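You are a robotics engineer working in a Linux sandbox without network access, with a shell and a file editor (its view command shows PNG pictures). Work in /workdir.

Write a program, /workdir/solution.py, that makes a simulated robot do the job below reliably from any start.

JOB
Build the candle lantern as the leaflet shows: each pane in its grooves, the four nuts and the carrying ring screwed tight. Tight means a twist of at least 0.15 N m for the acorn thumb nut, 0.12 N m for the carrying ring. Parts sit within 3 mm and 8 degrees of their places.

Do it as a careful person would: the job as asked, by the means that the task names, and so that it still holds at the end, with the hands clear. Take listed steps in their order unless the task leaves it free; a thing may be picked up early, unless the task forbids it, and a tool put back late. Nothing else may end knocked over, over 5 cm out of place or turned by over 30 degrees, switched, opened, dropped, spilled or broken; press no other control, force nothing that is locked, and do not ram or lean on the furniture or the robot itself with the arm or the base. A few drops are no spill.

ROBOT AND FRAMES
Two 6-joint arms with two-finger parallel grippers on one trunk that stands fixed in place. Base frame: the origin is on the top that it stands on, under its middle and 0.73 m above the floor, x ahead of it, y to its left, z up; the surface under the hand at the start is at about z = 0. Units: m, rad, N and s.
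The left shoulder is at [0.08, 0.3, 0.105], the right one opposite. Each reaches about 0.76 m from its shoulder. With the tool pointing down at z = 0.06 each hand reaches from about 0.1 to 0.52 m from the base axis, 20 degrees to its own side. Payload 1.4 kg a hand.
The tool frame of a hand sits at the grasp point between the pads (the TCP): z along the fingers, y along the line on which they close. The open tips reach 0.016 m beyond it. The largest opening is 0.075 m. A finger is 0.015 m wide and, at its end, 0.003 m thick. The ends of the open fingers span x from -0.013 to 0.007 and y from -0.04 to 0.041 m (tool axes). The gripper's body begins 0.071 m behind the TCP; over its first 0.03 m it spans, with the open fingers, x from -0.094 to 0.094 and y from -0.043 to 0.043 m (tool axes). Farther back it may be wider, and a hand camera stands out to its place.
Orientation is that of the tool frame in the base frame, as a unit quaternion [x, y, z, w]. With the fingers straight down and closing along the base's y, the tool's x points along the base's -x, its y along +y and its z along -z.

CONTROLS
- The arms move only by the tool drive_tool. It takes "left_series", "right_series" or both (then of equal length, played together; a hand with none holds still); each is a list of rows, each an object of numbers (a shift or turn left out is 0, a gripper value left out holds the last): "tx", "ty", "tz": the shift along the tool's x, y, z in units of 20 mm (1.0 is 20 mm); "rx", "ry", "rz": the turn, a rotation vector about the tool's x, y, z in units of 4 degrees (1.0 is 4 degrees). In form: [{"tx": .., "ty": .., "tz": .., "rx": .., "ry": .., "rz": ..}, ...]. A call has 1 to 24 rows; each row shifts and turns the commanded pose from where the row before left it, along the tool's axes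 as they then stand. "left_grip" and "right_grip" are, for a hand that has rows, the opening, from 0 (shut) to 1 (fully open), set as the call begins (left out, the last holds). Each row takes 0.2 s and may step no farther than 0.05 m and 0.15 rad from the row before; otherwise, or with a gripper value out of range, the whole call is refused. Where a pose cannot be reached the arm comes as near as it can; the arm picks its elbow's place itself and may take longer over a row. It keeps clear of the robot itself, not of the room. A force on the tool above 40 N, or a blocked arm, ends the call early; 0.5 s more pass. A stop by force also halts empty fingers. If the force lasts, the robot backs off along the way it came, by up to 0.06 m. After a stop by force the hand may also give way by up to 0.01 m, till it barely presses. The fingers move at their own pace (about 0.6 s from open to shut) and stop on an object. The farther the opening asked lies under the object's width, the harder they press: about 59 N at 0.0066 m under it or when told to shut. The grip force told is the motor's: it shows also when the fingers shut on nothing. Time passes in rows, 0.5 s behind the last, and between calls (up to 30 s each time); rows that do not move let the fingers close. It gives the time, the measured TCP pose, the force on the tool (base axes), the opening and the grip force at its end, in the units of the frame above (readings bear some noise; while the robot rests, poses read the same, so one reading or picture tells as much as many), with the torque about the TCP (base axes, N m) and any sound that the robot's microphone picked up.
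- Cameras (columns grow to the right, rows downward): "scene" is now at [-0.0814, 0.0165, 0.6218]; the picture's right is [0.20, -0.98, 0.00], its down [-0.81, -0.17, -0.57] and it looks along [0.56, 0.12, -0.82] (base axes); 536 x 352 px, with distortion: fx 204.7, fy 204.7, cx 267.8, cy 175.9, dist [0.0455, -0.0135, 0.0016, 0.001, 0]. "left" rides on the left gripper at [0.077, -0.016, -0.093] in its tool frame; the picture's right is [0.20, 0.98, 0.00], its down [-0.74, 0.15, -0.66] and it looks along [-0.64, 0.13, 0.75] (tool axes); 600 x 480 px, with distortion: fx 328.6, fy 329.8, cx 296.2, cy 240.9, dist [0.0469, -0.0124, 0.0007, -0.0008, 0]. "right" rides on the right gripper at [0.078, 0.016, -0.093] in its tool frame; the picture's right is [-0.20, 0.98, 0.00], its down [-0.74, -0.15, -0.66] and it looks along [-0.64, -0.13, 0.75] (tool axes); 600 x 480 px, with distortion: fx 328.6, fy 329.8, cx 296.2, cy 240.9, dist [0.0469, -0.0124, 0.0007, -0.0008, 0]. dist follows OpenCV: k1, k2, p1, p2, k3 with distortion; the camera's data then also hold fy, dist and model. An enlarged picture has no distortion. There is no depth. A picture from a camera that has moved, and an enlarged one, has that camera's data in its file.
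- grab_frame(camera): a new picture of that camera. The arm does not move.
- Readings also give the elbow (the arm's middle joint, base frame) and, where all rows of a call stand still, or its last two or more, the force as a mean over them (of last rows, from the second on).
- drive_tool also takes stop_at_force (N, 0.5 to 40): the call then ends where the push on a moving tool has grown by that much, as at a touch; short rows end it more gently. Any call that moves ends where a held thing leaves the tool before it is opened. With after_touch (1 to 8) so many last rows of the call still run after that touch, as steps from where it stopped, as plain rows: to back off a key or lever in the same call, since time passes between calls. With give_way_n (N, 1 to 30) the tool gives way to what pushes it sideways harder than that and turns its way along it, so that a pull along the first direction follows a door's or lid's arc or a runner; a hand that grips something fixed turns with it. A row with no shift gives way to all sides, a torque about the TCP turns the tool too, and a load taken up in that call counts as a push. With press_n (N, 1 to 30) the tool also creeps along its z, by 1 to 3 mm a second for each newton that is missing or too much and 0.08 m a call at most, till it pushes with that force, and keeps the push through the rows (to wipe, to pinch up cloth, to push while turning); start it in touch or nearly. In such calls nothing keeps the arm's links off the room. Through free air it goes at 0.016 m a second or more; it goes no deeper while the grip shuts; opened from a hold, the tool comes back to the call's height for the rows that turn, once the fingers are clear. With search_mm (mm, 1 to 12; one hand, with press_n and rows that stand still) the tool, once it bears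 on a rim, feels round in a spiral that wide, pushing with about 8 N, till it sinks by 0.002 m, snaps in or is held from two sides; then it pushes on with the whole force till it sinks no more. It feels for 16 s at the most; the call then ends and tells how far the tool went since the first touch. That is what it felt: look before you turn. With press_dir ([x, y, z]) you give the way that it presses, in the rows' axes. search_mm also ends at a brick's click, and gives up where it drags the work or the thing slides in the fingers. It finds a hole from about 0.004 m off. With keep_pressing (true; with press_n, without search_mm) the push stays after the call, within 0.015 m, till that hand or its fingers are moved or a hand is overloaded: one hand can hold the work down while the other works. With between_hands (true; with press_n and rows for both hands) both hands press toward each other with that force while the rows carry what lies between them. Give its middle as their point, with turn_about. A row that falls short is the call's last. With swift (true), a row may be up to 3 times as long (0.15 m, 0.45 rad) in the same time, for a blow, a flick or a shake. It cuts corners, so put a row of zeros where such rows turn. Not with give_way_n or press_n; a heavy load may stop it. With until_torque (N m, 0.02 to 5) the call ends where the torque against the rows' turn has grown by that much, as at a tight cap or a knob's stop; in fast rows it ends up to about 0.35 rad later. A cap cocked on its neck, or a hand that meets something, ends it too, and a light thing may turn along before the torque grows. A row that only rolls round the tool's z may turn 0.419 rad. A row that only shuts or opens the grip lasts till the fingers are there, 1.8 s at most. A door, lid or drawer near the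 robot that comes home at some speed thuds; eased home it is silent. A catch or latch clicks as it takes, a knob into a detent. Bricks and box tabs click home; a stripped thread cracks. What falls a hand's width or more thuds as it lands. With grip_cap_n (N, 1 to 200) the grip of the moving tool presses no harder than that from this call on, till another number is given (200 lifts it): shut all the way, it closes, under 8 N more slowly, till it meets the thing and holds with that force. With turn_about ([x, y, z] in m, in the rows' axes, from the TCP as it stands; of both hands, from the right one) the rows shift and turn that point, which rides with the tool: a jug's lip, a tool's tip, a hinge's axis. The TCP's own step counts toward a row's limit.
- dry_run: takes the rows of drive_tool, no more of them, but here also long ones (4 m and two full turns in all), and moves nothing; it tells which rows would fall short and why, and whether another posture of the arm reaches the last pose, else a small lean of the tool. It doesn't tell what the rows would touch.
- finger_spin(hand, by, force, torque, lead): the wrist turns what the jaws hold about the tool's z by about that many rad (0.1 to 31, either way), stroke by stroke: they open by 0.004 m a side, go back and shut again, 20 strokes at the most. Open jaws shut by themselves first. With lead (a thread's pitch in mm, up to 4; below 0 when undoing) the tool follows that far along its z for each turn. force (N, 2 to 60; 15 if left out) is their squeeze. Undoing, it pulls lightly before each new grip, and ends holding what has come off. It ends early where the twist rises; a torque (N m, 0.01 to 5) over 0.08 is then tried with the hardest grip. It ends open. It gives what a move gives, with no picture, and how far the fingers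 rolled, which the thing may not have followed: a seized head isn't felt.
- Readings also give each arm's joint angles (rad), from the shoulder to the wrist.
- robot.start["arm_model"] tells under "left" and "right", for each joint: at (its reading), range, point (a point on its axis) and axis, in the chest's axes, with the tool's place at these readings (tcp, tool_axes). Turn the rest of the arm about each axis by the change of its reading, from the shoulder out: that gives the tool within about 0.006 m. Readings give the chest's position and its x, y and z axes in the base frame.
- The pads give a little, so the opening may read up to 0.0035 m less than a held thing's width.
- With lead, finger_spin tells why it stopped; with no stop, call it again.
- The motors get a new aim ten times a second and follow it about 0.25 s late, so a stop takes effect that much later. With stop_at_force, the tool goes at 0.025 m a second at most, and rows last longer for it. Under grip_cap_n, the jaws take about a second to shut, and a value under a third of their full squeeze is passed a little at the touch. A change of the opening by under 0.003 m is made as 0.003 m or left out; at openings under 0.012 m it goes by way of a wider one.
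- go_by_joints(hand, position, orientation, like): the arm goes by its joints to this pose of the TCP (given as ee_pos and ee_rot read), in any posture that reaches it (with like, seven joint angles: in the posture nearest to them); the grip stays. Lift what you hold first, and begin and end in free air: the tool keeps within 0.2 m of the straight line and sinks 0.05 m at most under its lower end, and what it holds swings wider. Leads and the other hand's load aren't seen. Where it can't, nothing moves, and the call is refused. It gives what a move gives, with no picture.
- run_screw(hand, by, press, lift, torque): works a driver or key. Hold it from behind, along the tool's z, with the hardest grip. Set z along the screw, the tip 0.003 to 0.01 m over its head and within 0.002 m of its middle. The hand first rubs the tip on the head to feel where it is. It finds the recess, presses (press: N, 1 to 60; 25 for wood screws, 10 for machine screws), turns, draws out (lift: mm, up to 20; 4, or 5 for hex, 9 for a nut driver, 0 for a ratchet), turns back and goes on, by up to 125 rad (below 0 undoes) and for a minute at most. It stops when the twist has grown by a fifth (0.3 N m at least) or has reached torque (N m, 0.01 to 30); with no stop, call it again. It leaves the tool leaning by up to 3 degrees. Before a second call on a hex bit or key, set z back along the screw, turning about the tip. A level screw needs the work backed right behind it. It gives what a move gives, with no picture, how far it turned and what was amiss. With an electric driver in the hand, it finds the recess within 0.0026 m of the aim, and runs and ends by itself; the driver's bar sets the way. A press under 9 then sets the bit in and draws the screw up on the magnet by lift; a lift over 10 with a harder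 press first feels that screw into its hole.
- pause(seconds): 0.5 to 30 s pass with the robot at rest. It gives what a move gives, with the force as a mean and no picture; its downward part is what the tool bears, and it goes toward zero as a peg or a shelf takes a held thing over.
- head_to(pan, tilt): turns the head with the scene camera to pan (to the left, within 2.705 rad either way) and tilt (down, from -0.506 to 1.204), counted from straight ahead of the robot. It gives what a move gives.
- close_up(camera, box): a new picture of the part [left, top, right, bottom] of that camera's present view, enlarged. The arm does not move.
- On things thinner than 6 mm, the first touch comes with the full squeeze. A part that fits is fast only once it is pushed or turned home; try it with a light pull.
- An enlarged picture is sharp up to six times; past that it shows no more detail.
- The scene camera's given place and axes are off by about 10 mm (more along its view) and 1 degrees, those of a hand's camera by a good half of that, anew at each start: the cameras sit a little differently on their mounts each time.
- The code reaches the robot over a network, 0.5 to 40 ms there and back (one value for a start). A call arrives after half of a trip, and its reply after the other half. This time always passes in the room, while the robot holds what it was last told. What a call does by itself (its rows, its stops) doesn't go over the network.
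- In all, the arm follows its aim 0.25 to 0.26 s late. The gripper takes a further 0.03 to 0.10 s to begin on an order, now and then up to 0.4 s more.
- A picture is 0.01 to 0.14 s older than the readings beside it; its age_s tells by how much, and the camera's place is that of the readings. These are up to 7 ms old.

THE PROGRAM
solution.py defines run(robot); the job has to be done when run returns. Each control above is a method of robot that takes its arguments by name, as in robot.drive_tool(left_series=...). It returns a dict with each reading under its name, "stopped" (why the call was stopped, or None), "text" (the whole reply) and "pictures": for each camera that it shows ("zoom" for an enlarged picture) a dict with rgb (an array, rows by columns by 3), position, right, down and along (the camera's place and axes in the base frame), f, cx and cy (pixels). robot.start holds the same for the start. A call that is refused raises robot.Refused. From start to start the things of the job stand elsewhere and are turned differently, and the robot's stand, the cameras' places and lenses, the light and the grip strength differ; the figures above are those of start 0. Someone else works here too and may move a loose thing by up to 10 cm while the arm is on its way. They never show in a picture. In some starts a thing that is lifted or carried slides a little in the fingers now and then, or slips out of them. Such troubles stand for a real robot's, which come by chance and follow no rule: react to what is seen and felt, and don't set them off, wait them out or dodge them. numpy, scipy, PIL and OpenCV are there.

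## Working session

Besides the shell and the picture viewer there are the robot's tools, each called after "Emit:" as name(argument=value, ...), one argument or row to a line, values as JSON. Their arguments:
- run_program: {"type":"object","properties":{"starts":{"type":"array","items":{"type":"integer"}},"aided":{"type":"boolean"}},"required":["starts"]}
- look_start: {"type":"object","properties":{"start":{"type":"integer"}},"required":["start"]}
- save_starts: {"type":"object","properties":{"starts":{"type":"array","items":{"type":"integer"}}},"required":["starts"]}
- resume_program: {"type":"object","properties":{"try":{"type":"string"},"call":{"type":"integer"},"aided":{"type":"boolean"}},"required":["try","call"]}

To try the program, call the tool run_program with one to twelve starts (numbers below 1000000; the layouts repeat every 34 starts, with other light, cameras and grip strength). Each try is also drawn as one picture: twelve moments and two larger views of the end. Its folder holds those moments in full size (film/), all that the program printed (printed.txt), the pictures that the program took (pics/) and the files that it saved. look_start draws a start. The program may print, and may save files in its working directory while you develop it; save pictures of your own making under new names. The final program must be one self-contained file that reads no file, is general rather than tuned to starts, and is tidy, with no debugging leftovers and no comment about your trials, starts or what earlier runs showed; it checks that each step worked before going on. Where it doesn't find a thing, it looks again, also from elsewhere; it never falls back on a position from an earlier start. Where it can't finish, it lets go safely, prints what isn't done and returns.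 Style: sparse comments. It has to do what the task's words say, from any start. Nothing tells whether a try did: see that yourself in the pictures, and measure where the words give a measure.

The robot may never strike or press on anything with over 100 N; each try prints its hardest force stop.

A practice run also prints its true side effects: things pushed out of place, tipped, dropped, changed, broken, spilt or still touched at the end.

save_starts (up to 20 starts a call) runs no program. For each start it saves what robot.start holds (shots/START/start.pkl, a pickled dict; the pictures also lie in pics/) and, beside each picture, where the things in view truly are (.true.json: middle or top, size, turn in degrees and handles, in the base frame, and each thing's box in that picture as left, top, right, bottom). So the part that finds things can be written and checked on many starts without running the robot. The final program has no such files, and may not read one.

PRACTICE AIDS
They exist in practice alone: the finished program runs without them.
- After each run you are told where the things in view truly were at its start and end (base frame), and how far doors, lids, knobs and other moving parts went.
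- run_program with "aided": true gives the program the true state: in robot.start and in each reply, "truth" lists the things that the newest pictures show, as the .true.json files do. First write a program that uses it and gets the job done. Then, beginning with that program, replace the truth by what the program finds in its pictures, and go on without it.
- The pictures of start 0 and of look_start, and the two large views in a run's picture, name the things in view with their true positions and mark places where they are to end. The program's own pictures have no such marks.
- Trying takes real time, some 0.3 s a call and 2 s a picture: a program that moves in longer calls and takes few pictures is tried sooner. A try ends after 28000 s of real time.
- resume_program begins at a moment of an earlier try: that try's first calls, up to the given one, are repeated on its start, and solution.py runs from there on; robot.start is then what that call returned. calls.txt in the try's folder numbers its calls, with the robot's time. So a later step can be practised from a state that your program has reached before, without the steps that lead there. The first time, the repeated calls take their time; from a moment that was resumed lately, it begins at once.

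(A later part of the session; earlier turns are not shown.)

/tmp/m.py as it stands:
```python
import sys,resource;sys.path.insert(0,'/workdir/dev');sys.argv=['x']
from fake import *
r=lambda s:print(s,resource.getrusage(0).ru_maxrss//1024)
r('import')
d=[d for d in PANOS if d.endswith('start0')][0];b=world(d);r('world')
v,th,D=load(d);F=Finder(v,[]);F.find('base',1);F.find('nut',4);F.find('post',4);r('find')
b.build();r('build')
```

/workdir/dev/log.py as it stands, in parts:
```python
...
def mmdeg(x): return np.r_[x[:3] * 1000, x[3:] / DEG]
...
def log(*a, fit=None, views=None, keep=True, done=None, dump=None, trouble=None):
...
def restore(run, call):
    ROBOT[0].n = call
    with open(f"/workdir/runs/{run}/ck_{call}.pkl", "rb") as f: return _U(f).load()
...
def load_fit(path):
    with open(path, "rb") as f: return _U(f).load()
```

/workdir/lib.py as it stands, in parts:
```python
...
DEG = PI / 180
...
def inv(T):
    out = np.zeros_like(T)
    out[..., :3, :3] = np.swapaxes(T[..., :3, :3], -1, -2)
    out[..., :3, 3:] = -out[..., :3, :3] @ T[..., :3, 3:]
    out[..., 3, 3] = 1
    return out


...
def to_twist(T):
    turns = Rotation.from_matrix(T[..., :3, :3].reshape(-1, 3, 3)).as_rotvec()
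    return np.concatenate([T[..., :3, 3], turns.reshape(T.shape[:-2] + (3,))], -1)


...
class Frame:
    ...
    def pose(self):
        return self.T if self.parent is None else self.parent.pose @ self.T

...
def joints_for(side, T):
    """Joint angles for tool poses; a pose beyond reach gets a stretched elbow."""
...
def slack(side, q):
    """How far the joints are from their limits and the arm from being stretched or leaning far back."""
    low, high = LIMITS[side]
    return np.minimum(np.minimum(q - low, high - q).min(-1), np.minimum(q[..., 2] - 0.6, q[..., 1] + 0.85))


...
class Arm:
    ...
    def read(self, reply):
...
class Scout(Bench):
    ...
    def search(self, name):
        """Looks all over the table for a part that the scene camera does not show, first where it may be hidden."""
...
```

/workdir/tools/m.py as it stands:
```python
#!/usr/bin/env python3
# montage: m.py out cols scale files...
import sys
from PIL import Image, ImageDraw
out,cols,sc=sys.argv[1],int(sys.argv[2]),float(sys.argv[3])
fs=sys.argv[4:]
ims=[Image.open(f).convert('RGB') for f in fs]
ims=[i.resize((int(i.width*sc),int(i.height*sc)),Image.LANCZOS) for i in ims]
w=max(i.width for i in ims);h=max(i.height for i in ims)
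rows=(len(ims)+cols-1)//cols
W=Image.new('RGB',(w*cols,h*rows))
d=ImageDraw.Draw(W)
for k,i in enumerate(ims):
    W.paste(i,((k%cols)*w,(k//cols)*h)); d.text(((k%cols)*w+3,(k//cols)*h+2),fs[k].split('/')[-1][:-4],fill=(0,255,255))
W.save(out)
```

View /tmp/m.png

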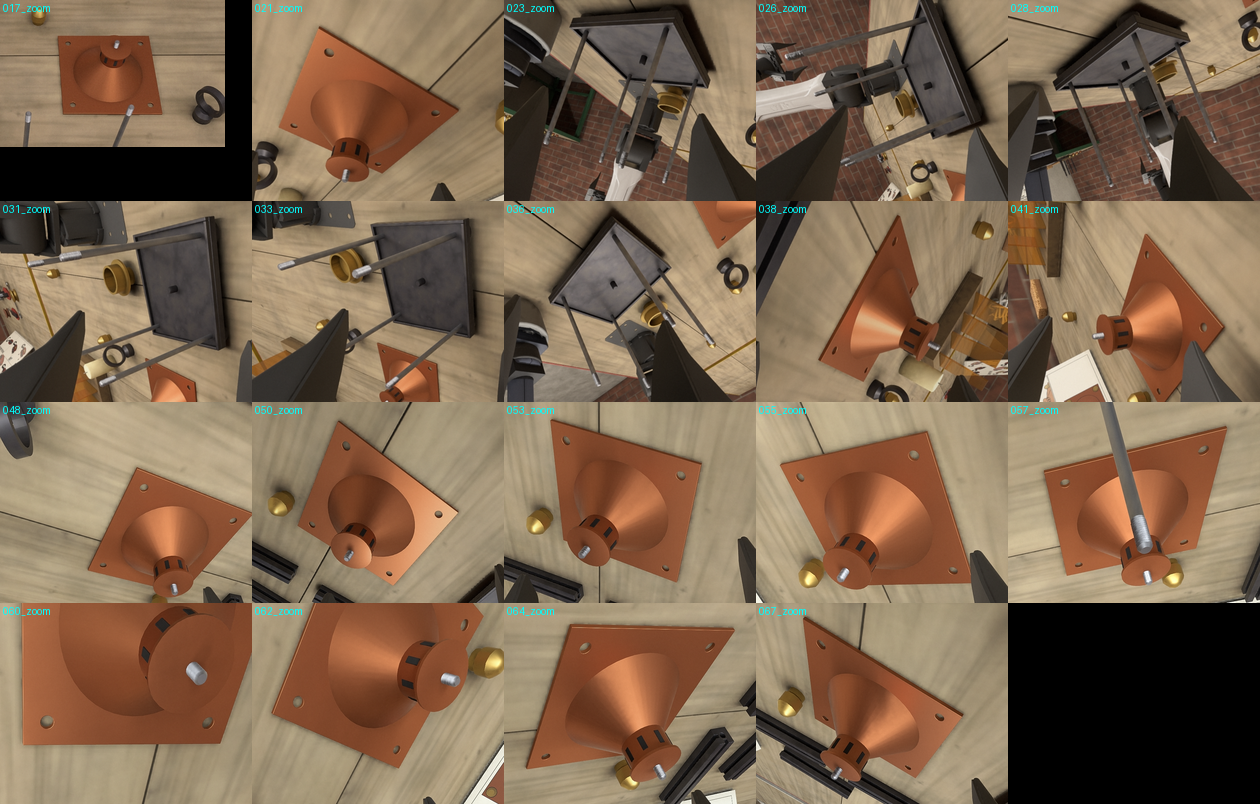

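```bash
cd /workdir; cat src/75_fit.py src/77_screw.py; cat runs/043_start36/printed.txt
```

```text
# ------------------------------------------------------------ fitting parts

# How far built-in parts can lie from their places.
SEATED_PLAY = {"post": spread(0.5, 0.5, 0.1, 0.3, 0.3, 3), "roof": spread(0.5, 0.5, 0.3, 0.1, 0.1, 0.4)}
# The points of a part that have to meet their guides, where that is not just its middle.
GUIDED = {"pane": np.array([(-PANE_HALF, 0, 0), (PANE_HALF, 0, 0)]), "roof": CORNERS[:, :3, 3]}
# Where to aim in each try, along and across the tool's heading: a part that is held up slides away from the wrist.
PECKS = MM * np.array([(-0.8, 0), (-1, 0), (-1, 0.8), (-1, -0.8), (-2, 0), (0.3, 0), (-1, 1.6), (-1, -1.6), (-3, 0), (1.3, 0)])


def guided(part):
    return GUIDED.get(part.name, np.zeros((1, 3)))


class Fitter(Handler):
    """Lines held parts up by sight and lowers them into their seats. Places are poses in the base's frame."""

    def lantern(self):
        """The built-in parts by which the cameras find the lantern."""
        return [self.base] + self.seated("post") + self.seated("roof")

    def inspect(self, arm, doubt, limit):
        """Fits the held part and the lantern in the pictures, from more sides until the doubt is under the limit."""
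        part, observer, lantern = arm.load, self.other(arm), self.lantern()
        focus, points = part.pose[:3, 3], cloud_of(lantern + [part])
        near = points[norm(points - focus) < 0.11]
        views = [arm.camera.look(np.r_[near, cloud_of([part])]), self.head.look(points)]
        if self.watching and observer.camera.sees(focus, 40):
            views.append(observer.snapshot(near))
        for attempt in range(3):
            free = {arm.grasp: doubt * HOLDS[part.name].play, arm.hand: 2 * doubt * HAND_DOUBT,
                    self.base: freedom(self.base, doubt, 0.5 * doubt), self.head.frame: 0.4 * HAND_DOUBT,
                    **{view.frame: 4 * HAND_DOUBT for view in views[2:]},
                    **{f: SEATED_PLAY[f.name] for f in lantern[1:]}}
            fit = Fit(views, [[part], lantern], free, self.bodies())
            size, direction = max((fit.doubt(part, self.base, p) for p in apply(part.pose, guided(part))), key=lambda d: d[0])
            good = min(fit.quality(part), fit.quality(*lantern)) > 0.5
            log("inspect", part.name, [round(fit.quality(*g, view=v), 2) for g in ([part], lantern) for v in views], size * 1000,
                *map(mmdeg, (fit.scales @ fit.x).reshape(-1, 6)[:3]), fit=fit, views=views)
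            if (good and size < limit) or attempt == 2 or not self.watch(observer, focus, direction):
                break
            self.watching = True
            fit.undo()
            views.append(observer.snapshot(near))
        fit.undo(*([self.head.frame] if good else fit.frames))
        arm.trust()
        return good

    def miss(self, arm, place):
        """How far the held part's guided points lie from where they belong: sideways and upward."""
        off = apply(inv(self.base.pose) @ arm.load.pose, guided(arm.load)) - apply(place, guided(arm.load))
        log("miss", mmdeg(to_twist(inv(self.base.pose @ place) @ arm.load.pose)), arm.force)
        return norm(off[:, :2]).max(), off[:, Z].max()

    def look_again(self, arm, doubt, limit):
        if not self.inspect(arm, doubt, limit) and not self.inspect(arm, 5, limit):
            raise Trouble(f"the {arm.load.name} or the lantern is not where it was")
        if norm(to_twist(arm.grasp.T)[3:]) > 10 * DEG:
            raise Trouble(f"the {arm.load.name} has turned in the fingers")

    def line_up(self, arm, place, doubt, limit, within):
        """Holds the part at this place in free air, and looks until it hangs there."""
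        for attempt in range(3):
            self.hover(arm, place, within)
            self.look_again(arm, doubt, limit)
            if self.miss(arm, place)[0] < within:
                return
            doubt = 0.7
        self.hover(arm, place, within)

    def hover(self, arm, place, within):
        tips = apply(arm.grasp.T @ arm.load.T, guided(arm.load))
        arm.settle(self.hand_for(arm, self.base.pose @ place), 0.8 * within, 5, tips)

    def lower(self, arm, place, pace=0.1, **options):
        """Moves the part to this place; tells how far it stays off."""
        arm.glide(self.hand_for(arm, self.base.pose @ place), pace, **options)
        sideways, upward = self.miss(arm, place)
        return max(0.7 * sideways, upward)

    def heading(self, arm):
        return unit((inv(self.base.pose) @ arm.hand.pose)[:3, Z] * [1, 1, 0])

    def enter(self, arm, seat, entry, limit, depths):
        """Brings the held part into the guide that it meets at the entry height, feeling whether it is held up."""
        self.line_up(arm, above(seat, entry + 0.014), 2, limit, 0.008)
        ahead = self.heading(arm)
        for k, (along, across) in enumerate(PECKS * limit / 0.0003):
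            aim = shift(*along * ahead + across * np.cross([0, 0, 1], ahead)) @ above(seat, entry)
            self.line_up(arm, above(aim, 0.005), 3 if k else 0.7, limit, 3 * limit)
            log("peck", along * 1000, across * 1000)
            if all(self.lower(arm, above(aim, -depth)) < 0.0025 + max(0, depth - entry) for depth in depths):
                return
            self.lower(arm, above(aim, 0.007))
        raise Trouble(f"the {arm.load.name} does not go in")

    def grooves_at(self, seat):
        """The pane's seat as the two posts really stand, and half the distance between the grooves' floors."""
        marks = np.vstack([apply(inv(seat) @ f.T, [(0.0075, 0, POST_LENGTH), (0, 0.0075, POST_LENGTH)]) for f in self.seated("post")])
        nominal = np.array([(-1, 0), (1, 0)]) * (ROD_AT - 0.0075)
        a, b = nominal + np.clip(marks[cdist(nominal, marks[:, :2]).argmin(1), :2] - nominal, -0.0015, 0.0015)
        return seat @ flat(*(a + b) / 2, np.arctan2(*(b - a)[::-1])), norm(b - a) / 2 + 0.0025

    def enter_grooves(self, arm, seat, entry, limit):
        """Dips the pane's corner next to the wrist into its groove, leans on that and brings the other corner in."""
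        side = np.copysign(1, self.heading(arm) @ seat[:3, X])
        self.line_up(arm, above(seat, ROD_TOP + 0.012 - FLOOR), 2, limit, 0.002)
        for across in MM * np.array([0, 0, 0.8, -0.8, 1.5, -1.5]):
            slot, room = self.grooves_at(seat)
            log("slot", mmdeg(to_twist(inv(seat) @ slot)), room * 1000, side, across * 1000)
            way = [slot @ shift(side * (gap * MM - room), across, entry + height * MM) @ turn(Y, -side * lean * DEG) @ shift(side * PANE_HALF)
                   for gap, height, lean in ((1.5, 5, 5), (1.5, -4, 5), (-1, -5.5, 5), (-1, -13, 4), (0.3, -15, 0))]
            self.line_up(arm, way[0], 0.7, limit, 3 * limit)
            if all(self.lower(arm, place) < 0.0042 for place in way[1:]):
                self.look_again(arm, 1.5, 2 * limit)
                if max(self.miss(arm, way[-1])) < 0.004:
                    return slot
            self.lower(arm, above(way[0], 0.003))
        raise Trouble("the pane does not go in")

    def sits(self, part, seat, within=0.0022):
        """Checks by sight that a part that was let go lies in its seat."""
        others = [f for f in self.lantern() if f is not part]
        points, top = cloud_of(others + [part]), apply(part.pose, part.shape.corners.max(0) * [0, 0, 1])
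        views = [self.head.look(points)] + [arm.snapshot(points) for arm in self.arms if arm.camera.sees(top, 20)]
        yaw = 8 if part.name == "ring" else 2
        free = {part: spread(1, 1, 2.5, 0.5, 0.5, yaw), self.base: freedom(self.base, 1, 0.5), self.head.frame: 0.4 * HAND_DOUBT,
                **{view.frame: 4 * HAND_DOUBT for view in views[1:]}, **{f: SEATED_PLAY[f.name] for f in others[1:]}}
        fit = Fit(views, [[part], others], free, self.bodies())
        fit.undo(self.head.frame)
        off = to_twist(inv(seat) @ part.T)
        log("sits", part.name, fit.quality(part), mmdeg(off), fit=fit, views=views)
        if fit.quality(part) < 0.4:
            part.attach(None)
            raise Lost(part, "is not in its seat")
        return norm(off[:2]) < 0.003 and off[Z] < within

    def feel_guides(self, arm, seat):
        """Takes it that the guides hold the part upright over its seat, wherever the hand was thought to be."""
        pose = inv(self.base.pose @ seat) @ arm.load.pose
        arm.hand.T = self.hand_for(arm, self.base.pose @ seat @ flat(0, 0, yaw_of(pose), pose[2, 3]))
        arm.trust()

    def leave(self, arm, seat):
        """Lets the part go in its seat and tells whether it sits well."""
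        part = arm.load
        part.attach(self.base)
        part.T = seat
        self.let_go(arm)
        self.rise(arm, HOVER)
        return self.sits(part, seat)

    def put_home(self, arm, seat):
        """Lowers a part that is in its guides into its seat, lets go, and tries again while it does not sit well."""
        part = arm.load
        # A post's foot has to pass inside the base's rim, and then leaves the panes most room when pushed against it.
        swing = 0.016 * np.array([0, 0, 0, -1, 1, 0]) * (part.name == "post")
        outward = shift(z=POST_LENGTH) @ from_twist(swing) @ shift(z=-POST_LENGTH)
        for attempt in range(3):
            if part.name in PASSED_BY_HAND:
                if self.lower(arm, above(seat, 0.014), 0.25, stop_at_force=20) > 0.008:
                    raise Trouble(f"the {part.name} does not go home")
                self.feel_guides(arm, seat)
                self.lower(arm, above(seat @ inv(outward), 0.009))
            self.lower(arm, above(seat @ inv(outward), -0.003))
            self.lower(arm, above(seat @ outward, -0.001))
            grip = inv(part.pose) @ arm.hand.pose
            if self.leave(arm, seat):
                return
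            self.pick(arm, part, grip)
        raise Trouble(f"the {part.name} does not sit well")
# -------------------------------------------------------- screwing parts on

THREADS, PITCH = {"nut": 0.006, "ring": 0.0044}, 0.001
TWISTS = {"nut": 0.3, "ring": 0.2}
FIRST_TURN = turn(Z, -degrees(0, 60, 30))
STROKE_ANGLES = degrees(0, 355, 5)
# The grips for turning, an opening that clears the part all round, and the angle after which it can be gripped again.
TURNING = {"nut": (pinch([15], degrees(15, 50, 5), 7), 0.032, 1e-3),
           "ring": (hoop_pinch(degrees(40, 70, 5)), 0.058, PI / 2)}


def longest_run(good):
    """First index and length of the longest run of true values around a circle."""
    lengths = np.cumprod([np.roll(good, -k) for k in range(len(good))], 0).sum(0)
    return lengths.argmax(), lengths.max()


class Strokes:
    """Turns a part clockwise with a hand that swings to and fro between two angles about the part's axis."""

    def __init__(self, arm, part, grip, first, last, at):
        self.arm, self.part, self.grip, self.axis = arm, part, grip, part.pose
        self.first, self.last, self.at = first, last, at
        self.turned = 0
        self.depth = part.T[2, 3] - SEAT_HEIGHT[part.name]

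    def swing(self, angle, pace, press=0, **options):
        sunk = min(self.turned / (2 * PI) * PITCH, max(self.depth, 0))
        way = above(self.axis, -sunk - press) @ turn(Z, -np.linspace(self.at, angle, 30)) @ self.grip
        stopped = self.arm.follow(way, pace, **options)
        self.at = angle - wrap(angle + yaw_of(inv(self.axis) @ self.arm.hand.pose @ inv(self.grip)))
        return stopped

    def stroke(self, force, torque, pace, most, press=0):
        """One stroke, aimed lower by the press so that the lantern stays put; tells whether the twist stopped it."""
        _, gap, period = TURNING[self.part.name]
        begin = self.first + (self.turned - self.first) % period
        if self.swing(begin, 1.0):
            raise Trouble(f"the hand cannot turn the {self.part.name}")
        self.arm.grip(0, force)
        gripped = 0.005 < self.arm.gap < gap - 0.006
        if gripped and press:
            self.swing(begin, pace, press)
        before = self.arm.gap, self.arm.torque[2], self.arm.force[2]
        stopped = gripped and self.swing(min(self.last, begin + most), pace, press, until_torque=torque)
        self.turned += self.at - begin
        log("stroke", force, round(before[0] * 1000, 1), round((self.at - begin) / DEG), round(self.turned / 2 / PI, 2), bool(stopped), before[1], self.arm.torque[2], before[2], self.arm.force)
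        if press:
            self.swing(self.at, pace)
        self.arm.grip(gap)
        if not gripped:
            raise Trouble(f"the fingers missed the {self.part.name}")
        return bool(stopped) and stopped != "out of reach"

    def run_down(self):
        """Turns lightly until the part is snug, then firmly until well over the twist that it needs stops the hand."""
        while self.turned < 2 * PI * (self.depth / PITCH + 1.5) and not self.stroke(15, 0.1, 1.0, PI):
            pass
        return any(self.stroke(59, TWISTS[self.part.name], 0.3, 35 * DEG, 0.005) for _ in range(4))


class Screwer(Fitter):
    """Starts the nuts and the ring on their threads and tightens them."""

    def start_thread(self, arm, seat):
        part = arm.load
        self.park(self.other(arm))
        arm.follow(self.hand_for(arm, self.base.pose @ above(seat, -0.002) @ turn(Z, -degrees(0, 60, 5))), 0.5, until_torque=0.15)
        self.miss(arm, seat)
        if not self.leave(arm, seat @ turn(Z, yaw_of(inv(self.base.pose @ seat) @ part.pose))):
            log("start_thread: sits badly")

    def plan_strokes(self, part):
        """The arm, the grip, the two angles of the longest stroke, and the angle at which to come and go."""
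        grips, gap, period = TURNING[part.name]
        plans = []
        for arm, grip in itertools.product(self.arms, grips):
            tools = part.pose @ turn(Z, -STROKE_ANGLES) @ grip
            ease = self.ease(arm, above(tools[:, None], np.array([-THREADS[part.name], 0])), gap, [part])
            first, count = longest_run(ease > 0.35)
            angles = STROKE_ANGLES[1] * (first + np.arange(count))
            if count > 1 and angles[-1] - angles[0] > period + 9 * DEG:
                entry = self.ease(arm, stacked(np.roll(tools, -first, 0)[:count], HOVER), gap, [part])
                worth = min(angles[-1] - angles[0], period + 20 * DEG if period > 1 else PI) - 0.3 * np.arccos(-grip[2, 2])
                plans.append((worth * (entry.max() > 0.2), arm, grip, angles[0], angles[-1], angles[entry.argmax()]))
        if not plans or max(plan[0] for plan in plans) <= 0:
            raise Trouble(f"no arm can turn the {part.name}")
        return max(plans, key=lambda plan: plan[0])[1:]

    def tighten(self, part):
        seat = flat(*part.T[:2, 3], yaw_of(part.T), SEAT_HEIGHT[part.name])
        part.T = above(seat, part.T[2, 3] - seat[2, 3])
        arm, grip, first, last, entry = self.plan_strokes(part)
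        log("strokes", arm.name, np.arccos(-grip[2, 2]) / DEG, (last - first) / DEG, (entry - first) / DEG, part.T[2, 3] - seat[2, 3])
        if not self.approach(arm, part, turn(Z, -entry) @ grip, TURNING[part.name][1]):
            raise Trouble(f"the fingers missed the {part.name}")
        strokes = Strokes(arm, part, grip, first, last, entry)
        try:
            tight = strokes.run_down()
            strokes.swing(entry, 1.0)
        finally:
            part.T = above(part.T, -min(strokes.turned / (2 * PI) * PITCH, strokes.depth)) @ turn(Z, -strokes.turned)
        self.rise(arm, HOVER)
        if not (self.sits(part, seat @ turn(Z, -strokes.turned), 0.003) and tight):
            raise Trouble(f"the {part.name} does not go tight")
TROUBLE the socket is not where it was 66
TROUBLE the candle was let go on purpose 114
TROUBLE the post does not go home 465
TROUBLE the post does not go home 509
TROUBLE the post does not go home 541
TROUBLE the post was missed by the fingers 573
TROUBLE the post is not where it was 585
TROUBLE the post is not where it was 597
TROUBLE the post is not where it was 610
TROUBLE the post was missed by the fingers 631
Stopped: the post was missed by the fingers. Not done: 1 x post, 4 x pane, 1 x roof, 4 x nut, 1 x ring
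```

```bash
cd /workdir; grep -n "" runs/043_start36/log.txt | awk -F'[ ]' '{c=$2; sub("c","",c); if (c+0>=405 && c+0<=560 || $0 ~ /!!/) print}' | cut -c1-200 | cut -d: -f2- | head -120
```

```text
   !! 114 drive_tool None ['left hand out of reach, approached as far as the arm can: row 3 (row 3: joint 4 at its end (1 is at the shoulder); short by 0.006 m and 0.0 rad)']
[460 c406 1040s cpu80] locate post 0.957 [-0.   -0.02  0.63  0.07 -0.01  0.01] [ 0.48 -0.01 -0.4   0.16 -0.04  0.03]
[462 c408 1042s cpu80] near grip [ 1.48 -0.1  -0.96  0.15  0.05 -0.26]
[465 c410 1043s cpu80] at grip [ 0.48 -0.4   1.56 -0.17 -0.1  -0.02]
[466 c411 1045s cpu80] gripped post 19.8 46.3
[467 c417 1068s cpu80] locate post 0.952 [-0.17 -0.25  0.17 -0.56  0.05 -0.11] [-0.67 -0.64 -2.98  0.56 -0.06 -0.3 ]
[470 c420 1071s cpu80] locate post 0.925 [0.16 0.02 0.08 0.08 0.19 0.03] [-0.64  0.13  0.2  -0.03 -0.05  0.03]
[472 c422 1073s cpu80] near grip [-0.14 -0.08 -0.95 -0.17  0.03  0.03]
[474 c422 1073s cpu80] at grip [-0.14 -0.08 -0.95 -0.17  0.03  0.03]
[475 c423 1076s cpu80] gripped post 20.0 46.4
[476 c432 1125s cpu81] locate post 0.981 [-0.74 -0.24  0.4  -0.29  2.69 -0.43] [-0.91 -1.63 -1.77 -0.61  0.11 -0.28]
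[480 c436 1132s cpu81] locate post 0.944 [-1.07 -0.02 -0.86 -0.13 -1.54  0.83] [ 1.07 -0.71 -3.34  0.31  0.2   0.25]
[483 c439 1139s cpu81] near grip [ 0.35  0.56 -0.4  -0.04  0.12  0.02]
[485 c439 1139s cpu81] at grip [ 0.35  0.56 -0.4  -0.04  0.12  0.02]
[486 c440 1142s cpu81] gripped post 20.0 47.4
[489 c448 1176s cpu81] inspect post [0.93, 0.88, 0.57, 0.93] 1.007 [ 0.55  1.45 -2.76 -0.96 -1.77 -0.97] [ 4.68 -0.96 -5.74 -0.03  0.01  0.36] [-0.44 -0.29 -0.01  0.01 -0.03  0.1 ]
[490 c451 1191s cpu82] inspect post [0.93, 0.92, 0.96, 0.12, 0.93, 0.96] 0.22 [ 0.49  1.46 -2.7  -0.94 -1.7  -0.96] [ 5.2  -3.17 -4.89  0.32 -0.14  0.3 ] [-0.2  -0.57 -0.01  0.08 -0.02  0.27]
[491 c451 1191s cpu82] miss [  2.21 -10.64  -0.84   0.95  -0.4    0.52] [ 4.7 -0.5  1.1]
[493 c455 1197s cpu82] inspect post [0.92, 0.92, 0.93, 0.0, 0.93, 0.94] 0.217 [ 0.01 -0.02  0.54 -0.16  0.02 -0.07] [ 0.31  0.7  -1.58  0.02  0.05  0.07] [-0.32 -0.15 -0.01  0.06 -0.05  0.02]
[494 c455 1197s cpu82] miss [ 0.61 -4.38 -0.04 -0.02  0.06  0.08] [-2.7  1.3 -7. ]
[498 c461 1205s cpu82] inspect post [0.92, 0.91, 0.96, 0.0, 0.94, 0.95] 0.209 [-0.03  0.06  0.11  0.11 -0.07  0.09] [-0.14  0.02  0.3   0.19 -0.1  -0.07] [ 0.08  0.36 -0.    0.04 -0.02 -0.03]
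[499 c461 1205s cpu83] miss [ 0.18  0.69 -0.7   0.14 -0.17 -0.36] [-3.4  0.5 -6.8]
[500 c461 1205s cpu83] peck -0.8 0.0
[501 c462 1209s cpu83] miss [ 0.13  0.35 -0.9   0.16 -0.1  -0.51] [ 3.6 -0.4  0.5]
[502 c463 1212s cpu83] miss [ 1.12  0.43  0.25  0.19  0.01 -0.55] [4.3 0.2 0. ]
[503 c464 1215s cpu83] miss [ 0.27 -0.47  0.75  0.25  0.11 -0.4 ] [ 0.2 -1.7 -2.4]
[504 c465 1231s cpu83] miss [ 0.42  5.98  8.71  2.8   0.99 -0.08] [ 3.6 -0.9  2.8]
[505 c465 1231s cpu83] TROUBLE the post does not go home
[506 c476 1274s cpu83] base False 0.938 [-0.47  2.41 -0.    0.01 -0.09  1.76]
[521 c476 1280s cpu88] survey {'roof': 1, 'pane': 4, 'post': 0, 'socket': 0, 'candle': 0, 'ring': 1, 'nut': 4}
[522 c476 1280s cpu88] plan post 0.707 left [1.0, 0.0, 1.02, 0.28]
[525 c480 1302s cpu89] inspect post [0.93, 0.91, 0.25, 0.94] 0.894 [-0.46  0.37 -0.41  0.31  0.76  0.09] [ 6.3  -1.9  -5.22  0.29  0.03  0.33] [-0.32 -0.28  0.    0.03  0.   -0.08]
[526 c483 1321s cpu89] inspect post [0.93, 0.89, 0.88, 0.25, 0.94, 0.96] 0.21 [-0.93  0.56  0.06  0.72  0.72  0.39] [ 6.09 -3.35 -5.85 -0.14  0.06 -0.07] [-0.33 -0.38  0.01  0.03  0.01 -0.09]
[527 c483 1321s cpu89] miss [  4.41 -13.12  -2.28  -1.21  -0.17  -0.79] [ 4.3 -0.9  2.2]
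[529 c487 1328s cpu89] inspect post [0.93, 0.87, 0.89, 0.0, 0.95, 0.97] 0.213 [-0.1   0.06  0.1   0.02 -0.    0.02] [ 1.18  0.38 -1.    0.17  0.05  0.04] [-0.15 -0.05  0.01  0.   -0.01 -0.03]
[530 c487 1328s cpu89] miss [ 2.19 -4.96 -0.75 -0.36 -0.43 -0.47] [6.  0.8 3.5]
[534 c493 1338s cpu90] inspect post [0.93, 0.89, 0.91, 0.25, 0.94, 0.97] 0.208 [-0.19  0.08  0.15  0.13 -0.1   0.1 ] [ 0.06 -0.37  0.06 -0.    0.05 -0.06] [ 0.06  0.17  0.   -0.02  0.02  0.06]
[535 c493 1338s cpu90] miss [ 0.74  0.67 -0.21  0.1   0.16  0.09] [ 1.1 -0.2 -4.6]
[537 c497 1343s cpu90] inspect post [0.93, 0.89, 0.91, 0.44, 0.93, 0.97] 0.207 [-0.2   0.07  0.23  0.13  0.03  0.11] [-0.07 -0.26  0.11 -0.09  0.01 -0.05] [ 0.01  0.11  0.01 -0.01  0.03 -0.02]
[538 c497 1343s cpu90] miss [ 0.59  0.71 -0.13  0.11  0.17  0.12] [-2.7  0.  -5.9]
[544 c505 1355s cpu91] inspect post [0.93, 0.87, 0.94, 0.38, 0.93, 0.97] 0.206 [-0.12  0.05  0.12  0.11 -0.    0.08] [-0.26 -0.02 -0.23  0.16 -0.01  0.06] [-0.03  0.01 -0.    0.04  0.01  0.06]
[545 c505 1355s cpu91] miss [-0.25 -0.38  0.78  0.05 -0.06 -0.06] [ 0.2 -0.2 -2.4]
[546 c505 1355s cpu91] peck -0.8 0.0
[547 c506 1359s cpu91] miss [ 0.86 -0.38 -0.08  0.   -0.31 -0.28] [ 2.8 -1.9  0.3]
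[548 c507 1363s cpu91] miss [ 1.18  0.23 -0.78  0.14 -0.39 -0.3 ] [ 3.9  0.1 -0.4]
[549 c508 1366s cpu91] miss [ 0.91 -0.62  0.47  0.32 -0.19 -0.37] [ 2.2  0.1 -0.9]
[550 c509 1383s cpu91] miss [ 0.64  5.67 11.16  3.13  0.97 -0.26] [ 4.6 -2.1  3.5]
[551 c509 1383s cpu91] TROUBLE the post does not go home
[552 c520 1425s cpu91] base False 0.928 [-0.07  1.65  0.    0.01 -0.06  1.27]
[566 c520 1432s cpu97] survey {'roof': 1, 'pane': 4, 'post': 0, 'socket': 0, 'candle': 0, 'ring': 1, 'nut': 4}
[567 c520 1432s cpu97] plan post 0.924 left [1.0, 0.0, 0.94, 0.27]
[570 c524 1453s cpu98] inspect post [0.93, 0.88, 0.25, 0.93] 1.075 [ 1.34 -0.36  0.03 -0.61  0.32 -0.45] [  1.79  -0.97 -10.96   0.08  -0.46   0.05] [-0.4  -0.29 -0.   -0.03  0.   -0.05]
[571 c527 1469s cpu98] inspect post [0.93, 0.89, 0.92, 0.25, 0.93, 0.92] 0.211 [ 0.86 -0.25  0.61 -0.59  1.92 -0.76] [ 6.78 -4.12 -7.77 -0.55 -2.02  0.53] [-0.41 -0.47  0.01  0.03  0.03 -0.02]
[572 c527 1469s cpu98] miss [  5.13 -12.65  -3.45  -0.27   0.55   0.8 ] [ 4.6 -0.4  1.7]
[574 c531 1476s cpu98] inspect post [0.92, 0.88, 0.93, 0.0, 0.94, 0.9] 0.211 [-0.19 -0.07  0.68 -0.14 -0.33  0.07] [ 0.32  0.54 -0.73  0.1   0.07  0.  ] [-0.16  0.07  0.   -0.01 -0.01  0.02]
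[575 c531 1476s cpu98] miss [ 0.81 -2.37  0.27 -0.18  0.15 -0.35] [-5.1  1.1 -7.9]
[579 c537 1484s cpu99] inspect post [0.93, 0.88, 0.9, 0.33, 0.93, 0.95] 0.206 [-0.02  0.06  0.08  0.08  0.15  0.02] [ 0.79  0.34 -0.1   0.14 -0.05 -0.13] [-0.05  0.1   0.01  0.02 -0.02 -0.04]
[580 c537 1484s cpu99] miss [ 0.41 -0.67 -0.51 -0.18 -0.14 -0.19] [ 0.1  1.1 -2.5]
[581 c537 1484s cpu99] peck -0.8 0.0
[582 c538 1488s cpu99] miss [-0.54 -0.2  -0.55  0.02  0.24  0.11] [ 2.8 -0.6 -0.4]
[583 c539 1491s cpu99] miss [-0.15 -0.2   0.07  0.15  0.48  0.16] [ 4.4 -1.4  0.3]
[584 c540 1494s cpu99] miss [-0.73 -0.63 -0.48  0.24  0.39  0.12] [ 1.6 -1.7 -3.9]
[585 c541 1511s cpu99] miss [-0.62  7.65 10.69  3.49  1.52  0.13] [ 5.4 -1.   3.5]
[586 c541 1511s cpu99] TROUBLE the post does not go home
[587 c542 1523s cpu99] relocate post 1 [0.28 0.21]
```

```bash
cd /workdir; sed -n '/^\[587 c542/,$p' runs/043_start36/log.txt | cut -c1-200 | head -70; ls runs/043_start36/L06* runs/043_start36/L07*
```

```text
[587 c542 1523s cpu99] relocate post 1 [0.28 0.21]
[591 c561 1575s cpu100] base False 0.928 [-0.98  3.8   0.01 -0.05 -0.05  3.19]
[611 c561 1582s cpu107] survey {'roof': 1, 'pane': 4, 'post': 1, 'socket': 0, 'candle': 0, 'ring': 1, 'nut': 4}
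[612 c563 1592s cpu107] locate post 0.974 [-0.   -1.16  0.16  0.24 -0.   -0.02] [ 0.5   0.1  -0.76  0.16 -1.11 -0.09]
[613 c563 1592s cpu107] groove 0 0.759 1.0 0.044 0.049
[614 c563 1592s cpu107] groove 1 0.65 -0.0 0.03 0.028
[615 c563 1592s cpu107] grooves [-1. -1.  0.  0.]
[616 c563 1592s cpu107] plan post 0.646 left [0.95, 0.0, 0.94, 0.28]
[617 c565 1598s cpu107] locate post 0.783 [-2.28  0.01  0.69 -0.02  0.35  0.03] [  7.01  -1.72 -10.35   1.5    0.43   0.75]
[621 c569 1602s cpu107] locate post 0.851 [ 0.46 -0.01  0.57 -0.   -0.27 -0.02] [-0.95  0.28  2.09 -0.19 -0.18 -0.09]
[623 c571 1604s cpu107] near grip [ 5.61  2.79 -6.36  0.74  1.28 -0.36]
[624 c571 1604s cpu107] at grip [ 5.61  2.79 -6.36  0.74  1.28 -0.36]
[625 c573 1607s cpu107] TROUBLE the post was missed by the fingers
[626 c581 1617s cpu108] base False 0.929 [ 0.12 -0.06  0.   -0.02 -0.04  0.  ]
[646 c581 1624s cpu114] survey {'roof': 1, 'pane': 4, 'post': 1, 'socket': 0, 'candle': 0, 'ring': 1, 'nut': 4}
[647 c583 1634s cpu114] locate post 0.974 [-0.    0.81  0.12 -0.   -0.01  0.02] [-0.9   0.2  -0.89  0.24  0.72 -0.01]
[648 c583 1634s cpu115] groove 0 0.76 1.0 0.041 0.047
[649 c583 1634s cpu115] groove 1 0.649 -0.001 0.033 0.03
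[650 c583 1634s cpu115] grooves [-1. -1.  0.  0.]
[651 c583 1634s cpu115] plan post 0.65 left [0.98, 0.0, 0.87, 0.28]
[652 c585 1639s cpu115] locate post 0.459 [10.47  0.01  2.26  0.    0.51  0.  ] [ 0.65  6.68  1.84 -0.63  0.04  0.38]
[653 c585 1639s cpu115] TROUBLE the post is not where it was
[654 c593 1650s cpu115] base False 0.932 [ 0.06 -0.01  0.   -0.   -0.03 -0.  ]
[674 c593 1657s cpu122] survey {'roof': 1, 'pane': 4, 'post': 1, 'socket': 0, 'candle': 0, 'ring': 1, 'nut': 4}
[675 c595 1668s cpu122] locate post 0.974 [-0.    0.71  0.19  0.1  -0.01  0.01] [-0.67  0.3  -0.56  0.32  0.61  0.02]
[676 c595 1668s cpu122] groove 0 0.763 1.0 0.1 0.04
[677 c595 1668s cpu122] groove 1 0.646 -0.001 0.032 0.035
[678 c595 1668s cpu122] grooves [-0.91 -1.    0.    0.  ]
[679 c595 1668s cpu122] plan post 0.583 left [0.92, 0.0, 0.98, 0.28]
[680 c597 1674s cpu123] locate post 0.51 [-0.51 -0.    0.35  0.   -0.15 -0.01] [ 0.03 -0.33  0.37 -0.26  0.07 -0.18]
[681 c597 1674s cpu123] TROUBLE the post is not where it was
[682 c605 1685s cpu123] base False 0.944 [ 0.05  0.    0.   -0.   -0.02  0.01]
[702 c605 1694s cpu129] survey {'roof': 1, 'pane': 4, 'post': 1, 'socket': 0, 'candle': 0, 'ring': 1, 'nut': 4}
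[703 c608 1707s cpu130] locate post 0.974 [-0.    0.75 -0.01 -0.23  0.    0.01] [-0.51  0.32 -0.53  0.06  0.47  0.1 ]
[704 c608 1707s cpu130] groove 0 0.856 1.0 0.036 0.04
[705 c608 1707s cpu130] groove 1 0.514 -0.001 0.021 0.023
[706 c608 1707s cpu130] grooves [-1. -1.  0.  0.]
[707 c608 1707s cpu130] plan post 0.812 left [0.93, 0.0, 0.97, 0.28]
[708 c610 1713s cpu130] locate post 0.487 [ 2.17  0.    0.31 -0.    1.12  0.  ] [ 0.58  1.39 -0.59 -0.03  0.01  0.08]
[709 c610 1713s cpu130] TROUBLE the post is not where it was
[710 c618 1723s cpu131] base False 0.939 [ 0.03 -0.02  0.01 -0.01 -0.01 -0.01]
[730 c618 1730s cpu137] survey {'roof': 1, 'pane': 4, 'post': 1, 'socket': 0, 'candle': 0, 'ring': 1, 'nut': 4}
[731 c620 1740s cpu137] locate post 0.974 [-0.    0.72 -0.17  0.07 -0.    0.02] [-0.73  0.16 -0.72  0.21  0.64  0.09]
[732 c620 1740s cpu137] groove 0 0.779 1.0 0.119 0.057
[733 c620 1740s cpu137] groove 1 0.628 -0.001 0.021 0.029
[734 c620 1740s cpu137] grooves [-0.74 -1.    0.    0.  ]
[735 c620 1740s cpu137] plan post 0.891 left [0.98, 0.0, 0.98, 0.28]
[736 c622 1746s cpu138] locate post 0.75 [-0.32  0.01  0.68 -0.01 -0.07  0.03] [ 5.32 -0.37 -7.62  1.14  0.43  0.7 ]
[740 c626 1754s cpu138] locate post 0.83 [-0.42  0.01  0.35 -0.02  0.32  0.01] [ 0.98 -0.27 -1.05  0.15 -0.11  0.07]
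[743 c629 1756s cpu138] near grip [ 6.39  2.28 -7.    0.4   1.41 -0.21]
[744 c629 1756s cpu138] at grip [ 6.39  2.28 -7.    0.4   1.41 -0.21]
[745 c631 1759s cpu138] TROUBLE the post was missed by the fingers
runs/043_start36/L0612_locate.jpg
runs/043_start36/L0617_locate.jpg
runs/043_start36/L0621_locate.jpg
runs/043_start36/L0647_locate.jpg
runs/043_start36/L0652_locate.jpg
runs/043_start36/L0675_locate.jpg
runs/043_start36/L0680_locate.jpg
runs/043_start36/L0703_locate.jpg
runs/043_start36/L0708_locate.jpg
runs/043_start36/L0731_locate.jpg
runs/043_start36/L0736_locate.jpg
runs/043_start36/L0740_locate.jpg
```

```bash
cd /workdir; R=runs/043_start36; python3 tools/m.py /tmp/m.png 3 0.7 $R/L0612_locate.jpg $R/L0617_locate.jpg $R/L0621_locate.jpg $R/L0652_locate.jpg $R/L0736_locate.jpg $R/L0740_locate.jpg; cat > dev/y3.py <<'E'
exec(open("lib.py").read()); exec(open("dev/log.py").read())
class R: pass
ROBOT[0]=R()
import sys, glob, re
run = sys.argv[1]
cks = sorted(int(re.search(r"ck_(\d+)", f).group(1)) for f in glob.glob(f"runs/{run}/ck_*.pkl"))
b = restore(run, cks[0])
for arm in b.arms: print(arm.name, (arm.errors[:6]/DEG), arm.errors[6:12]*1000, mmdeg(arm.errors[12:18]), mmdeg(arm.errors[18:]))
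for n in map(int, sys.argv[2:]):
    views, groups, free, others = load_fit(f"runs/{run}/F{n:04d}.pkl")
    v = views[0]; part = groups[0][0]
    arm = b.left if "left" in v.frame.name else b.right
    hand = v.told @ inv(arm.mount)
    q = joints_for(arm.side, hand)
    print(n, v.frame.name, q, slack(arm.side, q[None]), part.pose[:3,3], mmdeg(to_twist(inv(v.told) @ v.frame.pose)), hand[:3,3])
E
python3 dev/y3.py 043_start36 612 617 621 652 680 708 736 489 525 570
```

```text
left [0.36 0.34 0.43 3.76 1.08 1.31] [ 0.    0.84  0.15  0.09 18.38  0.  ] [ 5.91  3.39 -3.41  0.32 -1.12  0.27] [-2.73 -3.33  2.64 -0.28  0.1   0.11]
right [ 0.36  0.52 -0.03 -0.89  0.66 -3.25] [0.   0.59 1.18 2.65 7.34 0.  ] [-7.18  4.14 -0.73 -0.09 -1.15  0.26] [ -0.59   4.3  -14.26  -0.32   0.27   0.17]
612 left camera [-0.21 -0.49  2.34  0.94 -0.22 -0.6 ] [0.36] [0.23 0.32 0.01] [ 9.33 -4.75 -0.38  2.56  0.78  2.92] [0.26 0.27 0.09]
617 left camera [ 0.78 -0.25  2.41  1.15  0.48 -1.16] [0.39] [0.28 0.21 0.01] [-0.73 -0.76  0.25  1.74  2.65  1.21] [0.24 0.32 0.08]
621 left camera [ 0.76 -0.16  2.57  0.92  0.51 -1.18] [0.49] [0.28 0.21 0.01] [  0.69   1.43 -12.49   2.42   1.1    0.61] [0.24 0.31 0.03]
652 left camera [ 0.87 -0.23  2.39  1.19  0.47 -1.05] [0.35] [0.28 0.21 0.01] [-0.58 -0.92 -0.81  2.14  2.46  1.13] [0.23 0.33 0.08]
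680 left camera [ 0.79 -0.26  2.41  1.17  0.48 -1.14] [0.37] [0.28 0.21 0.01] [-0.71 -0.64  0.38  1.8   2.63  1.17] [0.24 0.32 0.08]
708 left camera [ 0.86 -0.22  2.39  1.18  0.46 -1.06] [0.35] [0.28 0.21 0.01] [-0.52 -0.94 -0.6   2.07  2.45  1.01] [0.23 0.33 0.08]
736 left camera [ 0.8  -0.27  2.42  1.16  0.48 -1.14] [0.37] [0.28 0.21 0.01] [-0.79 -0.49  0.16  1.83  2.65  1.16] [0.23 0.32 0.08]
489 left camera [-0.31 -0.01  1.34  1.22  0.84  0.88] [0.32] [0.34 0.1  0.17] [-6.8  -7.55 -7.43  1.58  0.14 -2.12] [0.35 0.1  0.3 ]
525 left camera [-0.33 -0.04  1.36  1.21  0.81  0.86] [0.33] [0.34 0.1  0.17] [-6.72 -7.51 -7.6   1.76  0.02 -2.1 ] [0.34 0.1  0.3 ]
570 left camera [-0.33 -0.09  1.43  1.15  0.79  0.8 ] [0.39] [0.33 0.1  0.17] [-6.48 -8.01 -7.96  1.83  0.15 -1.96] [0.34 0.1  0.3 ]
```

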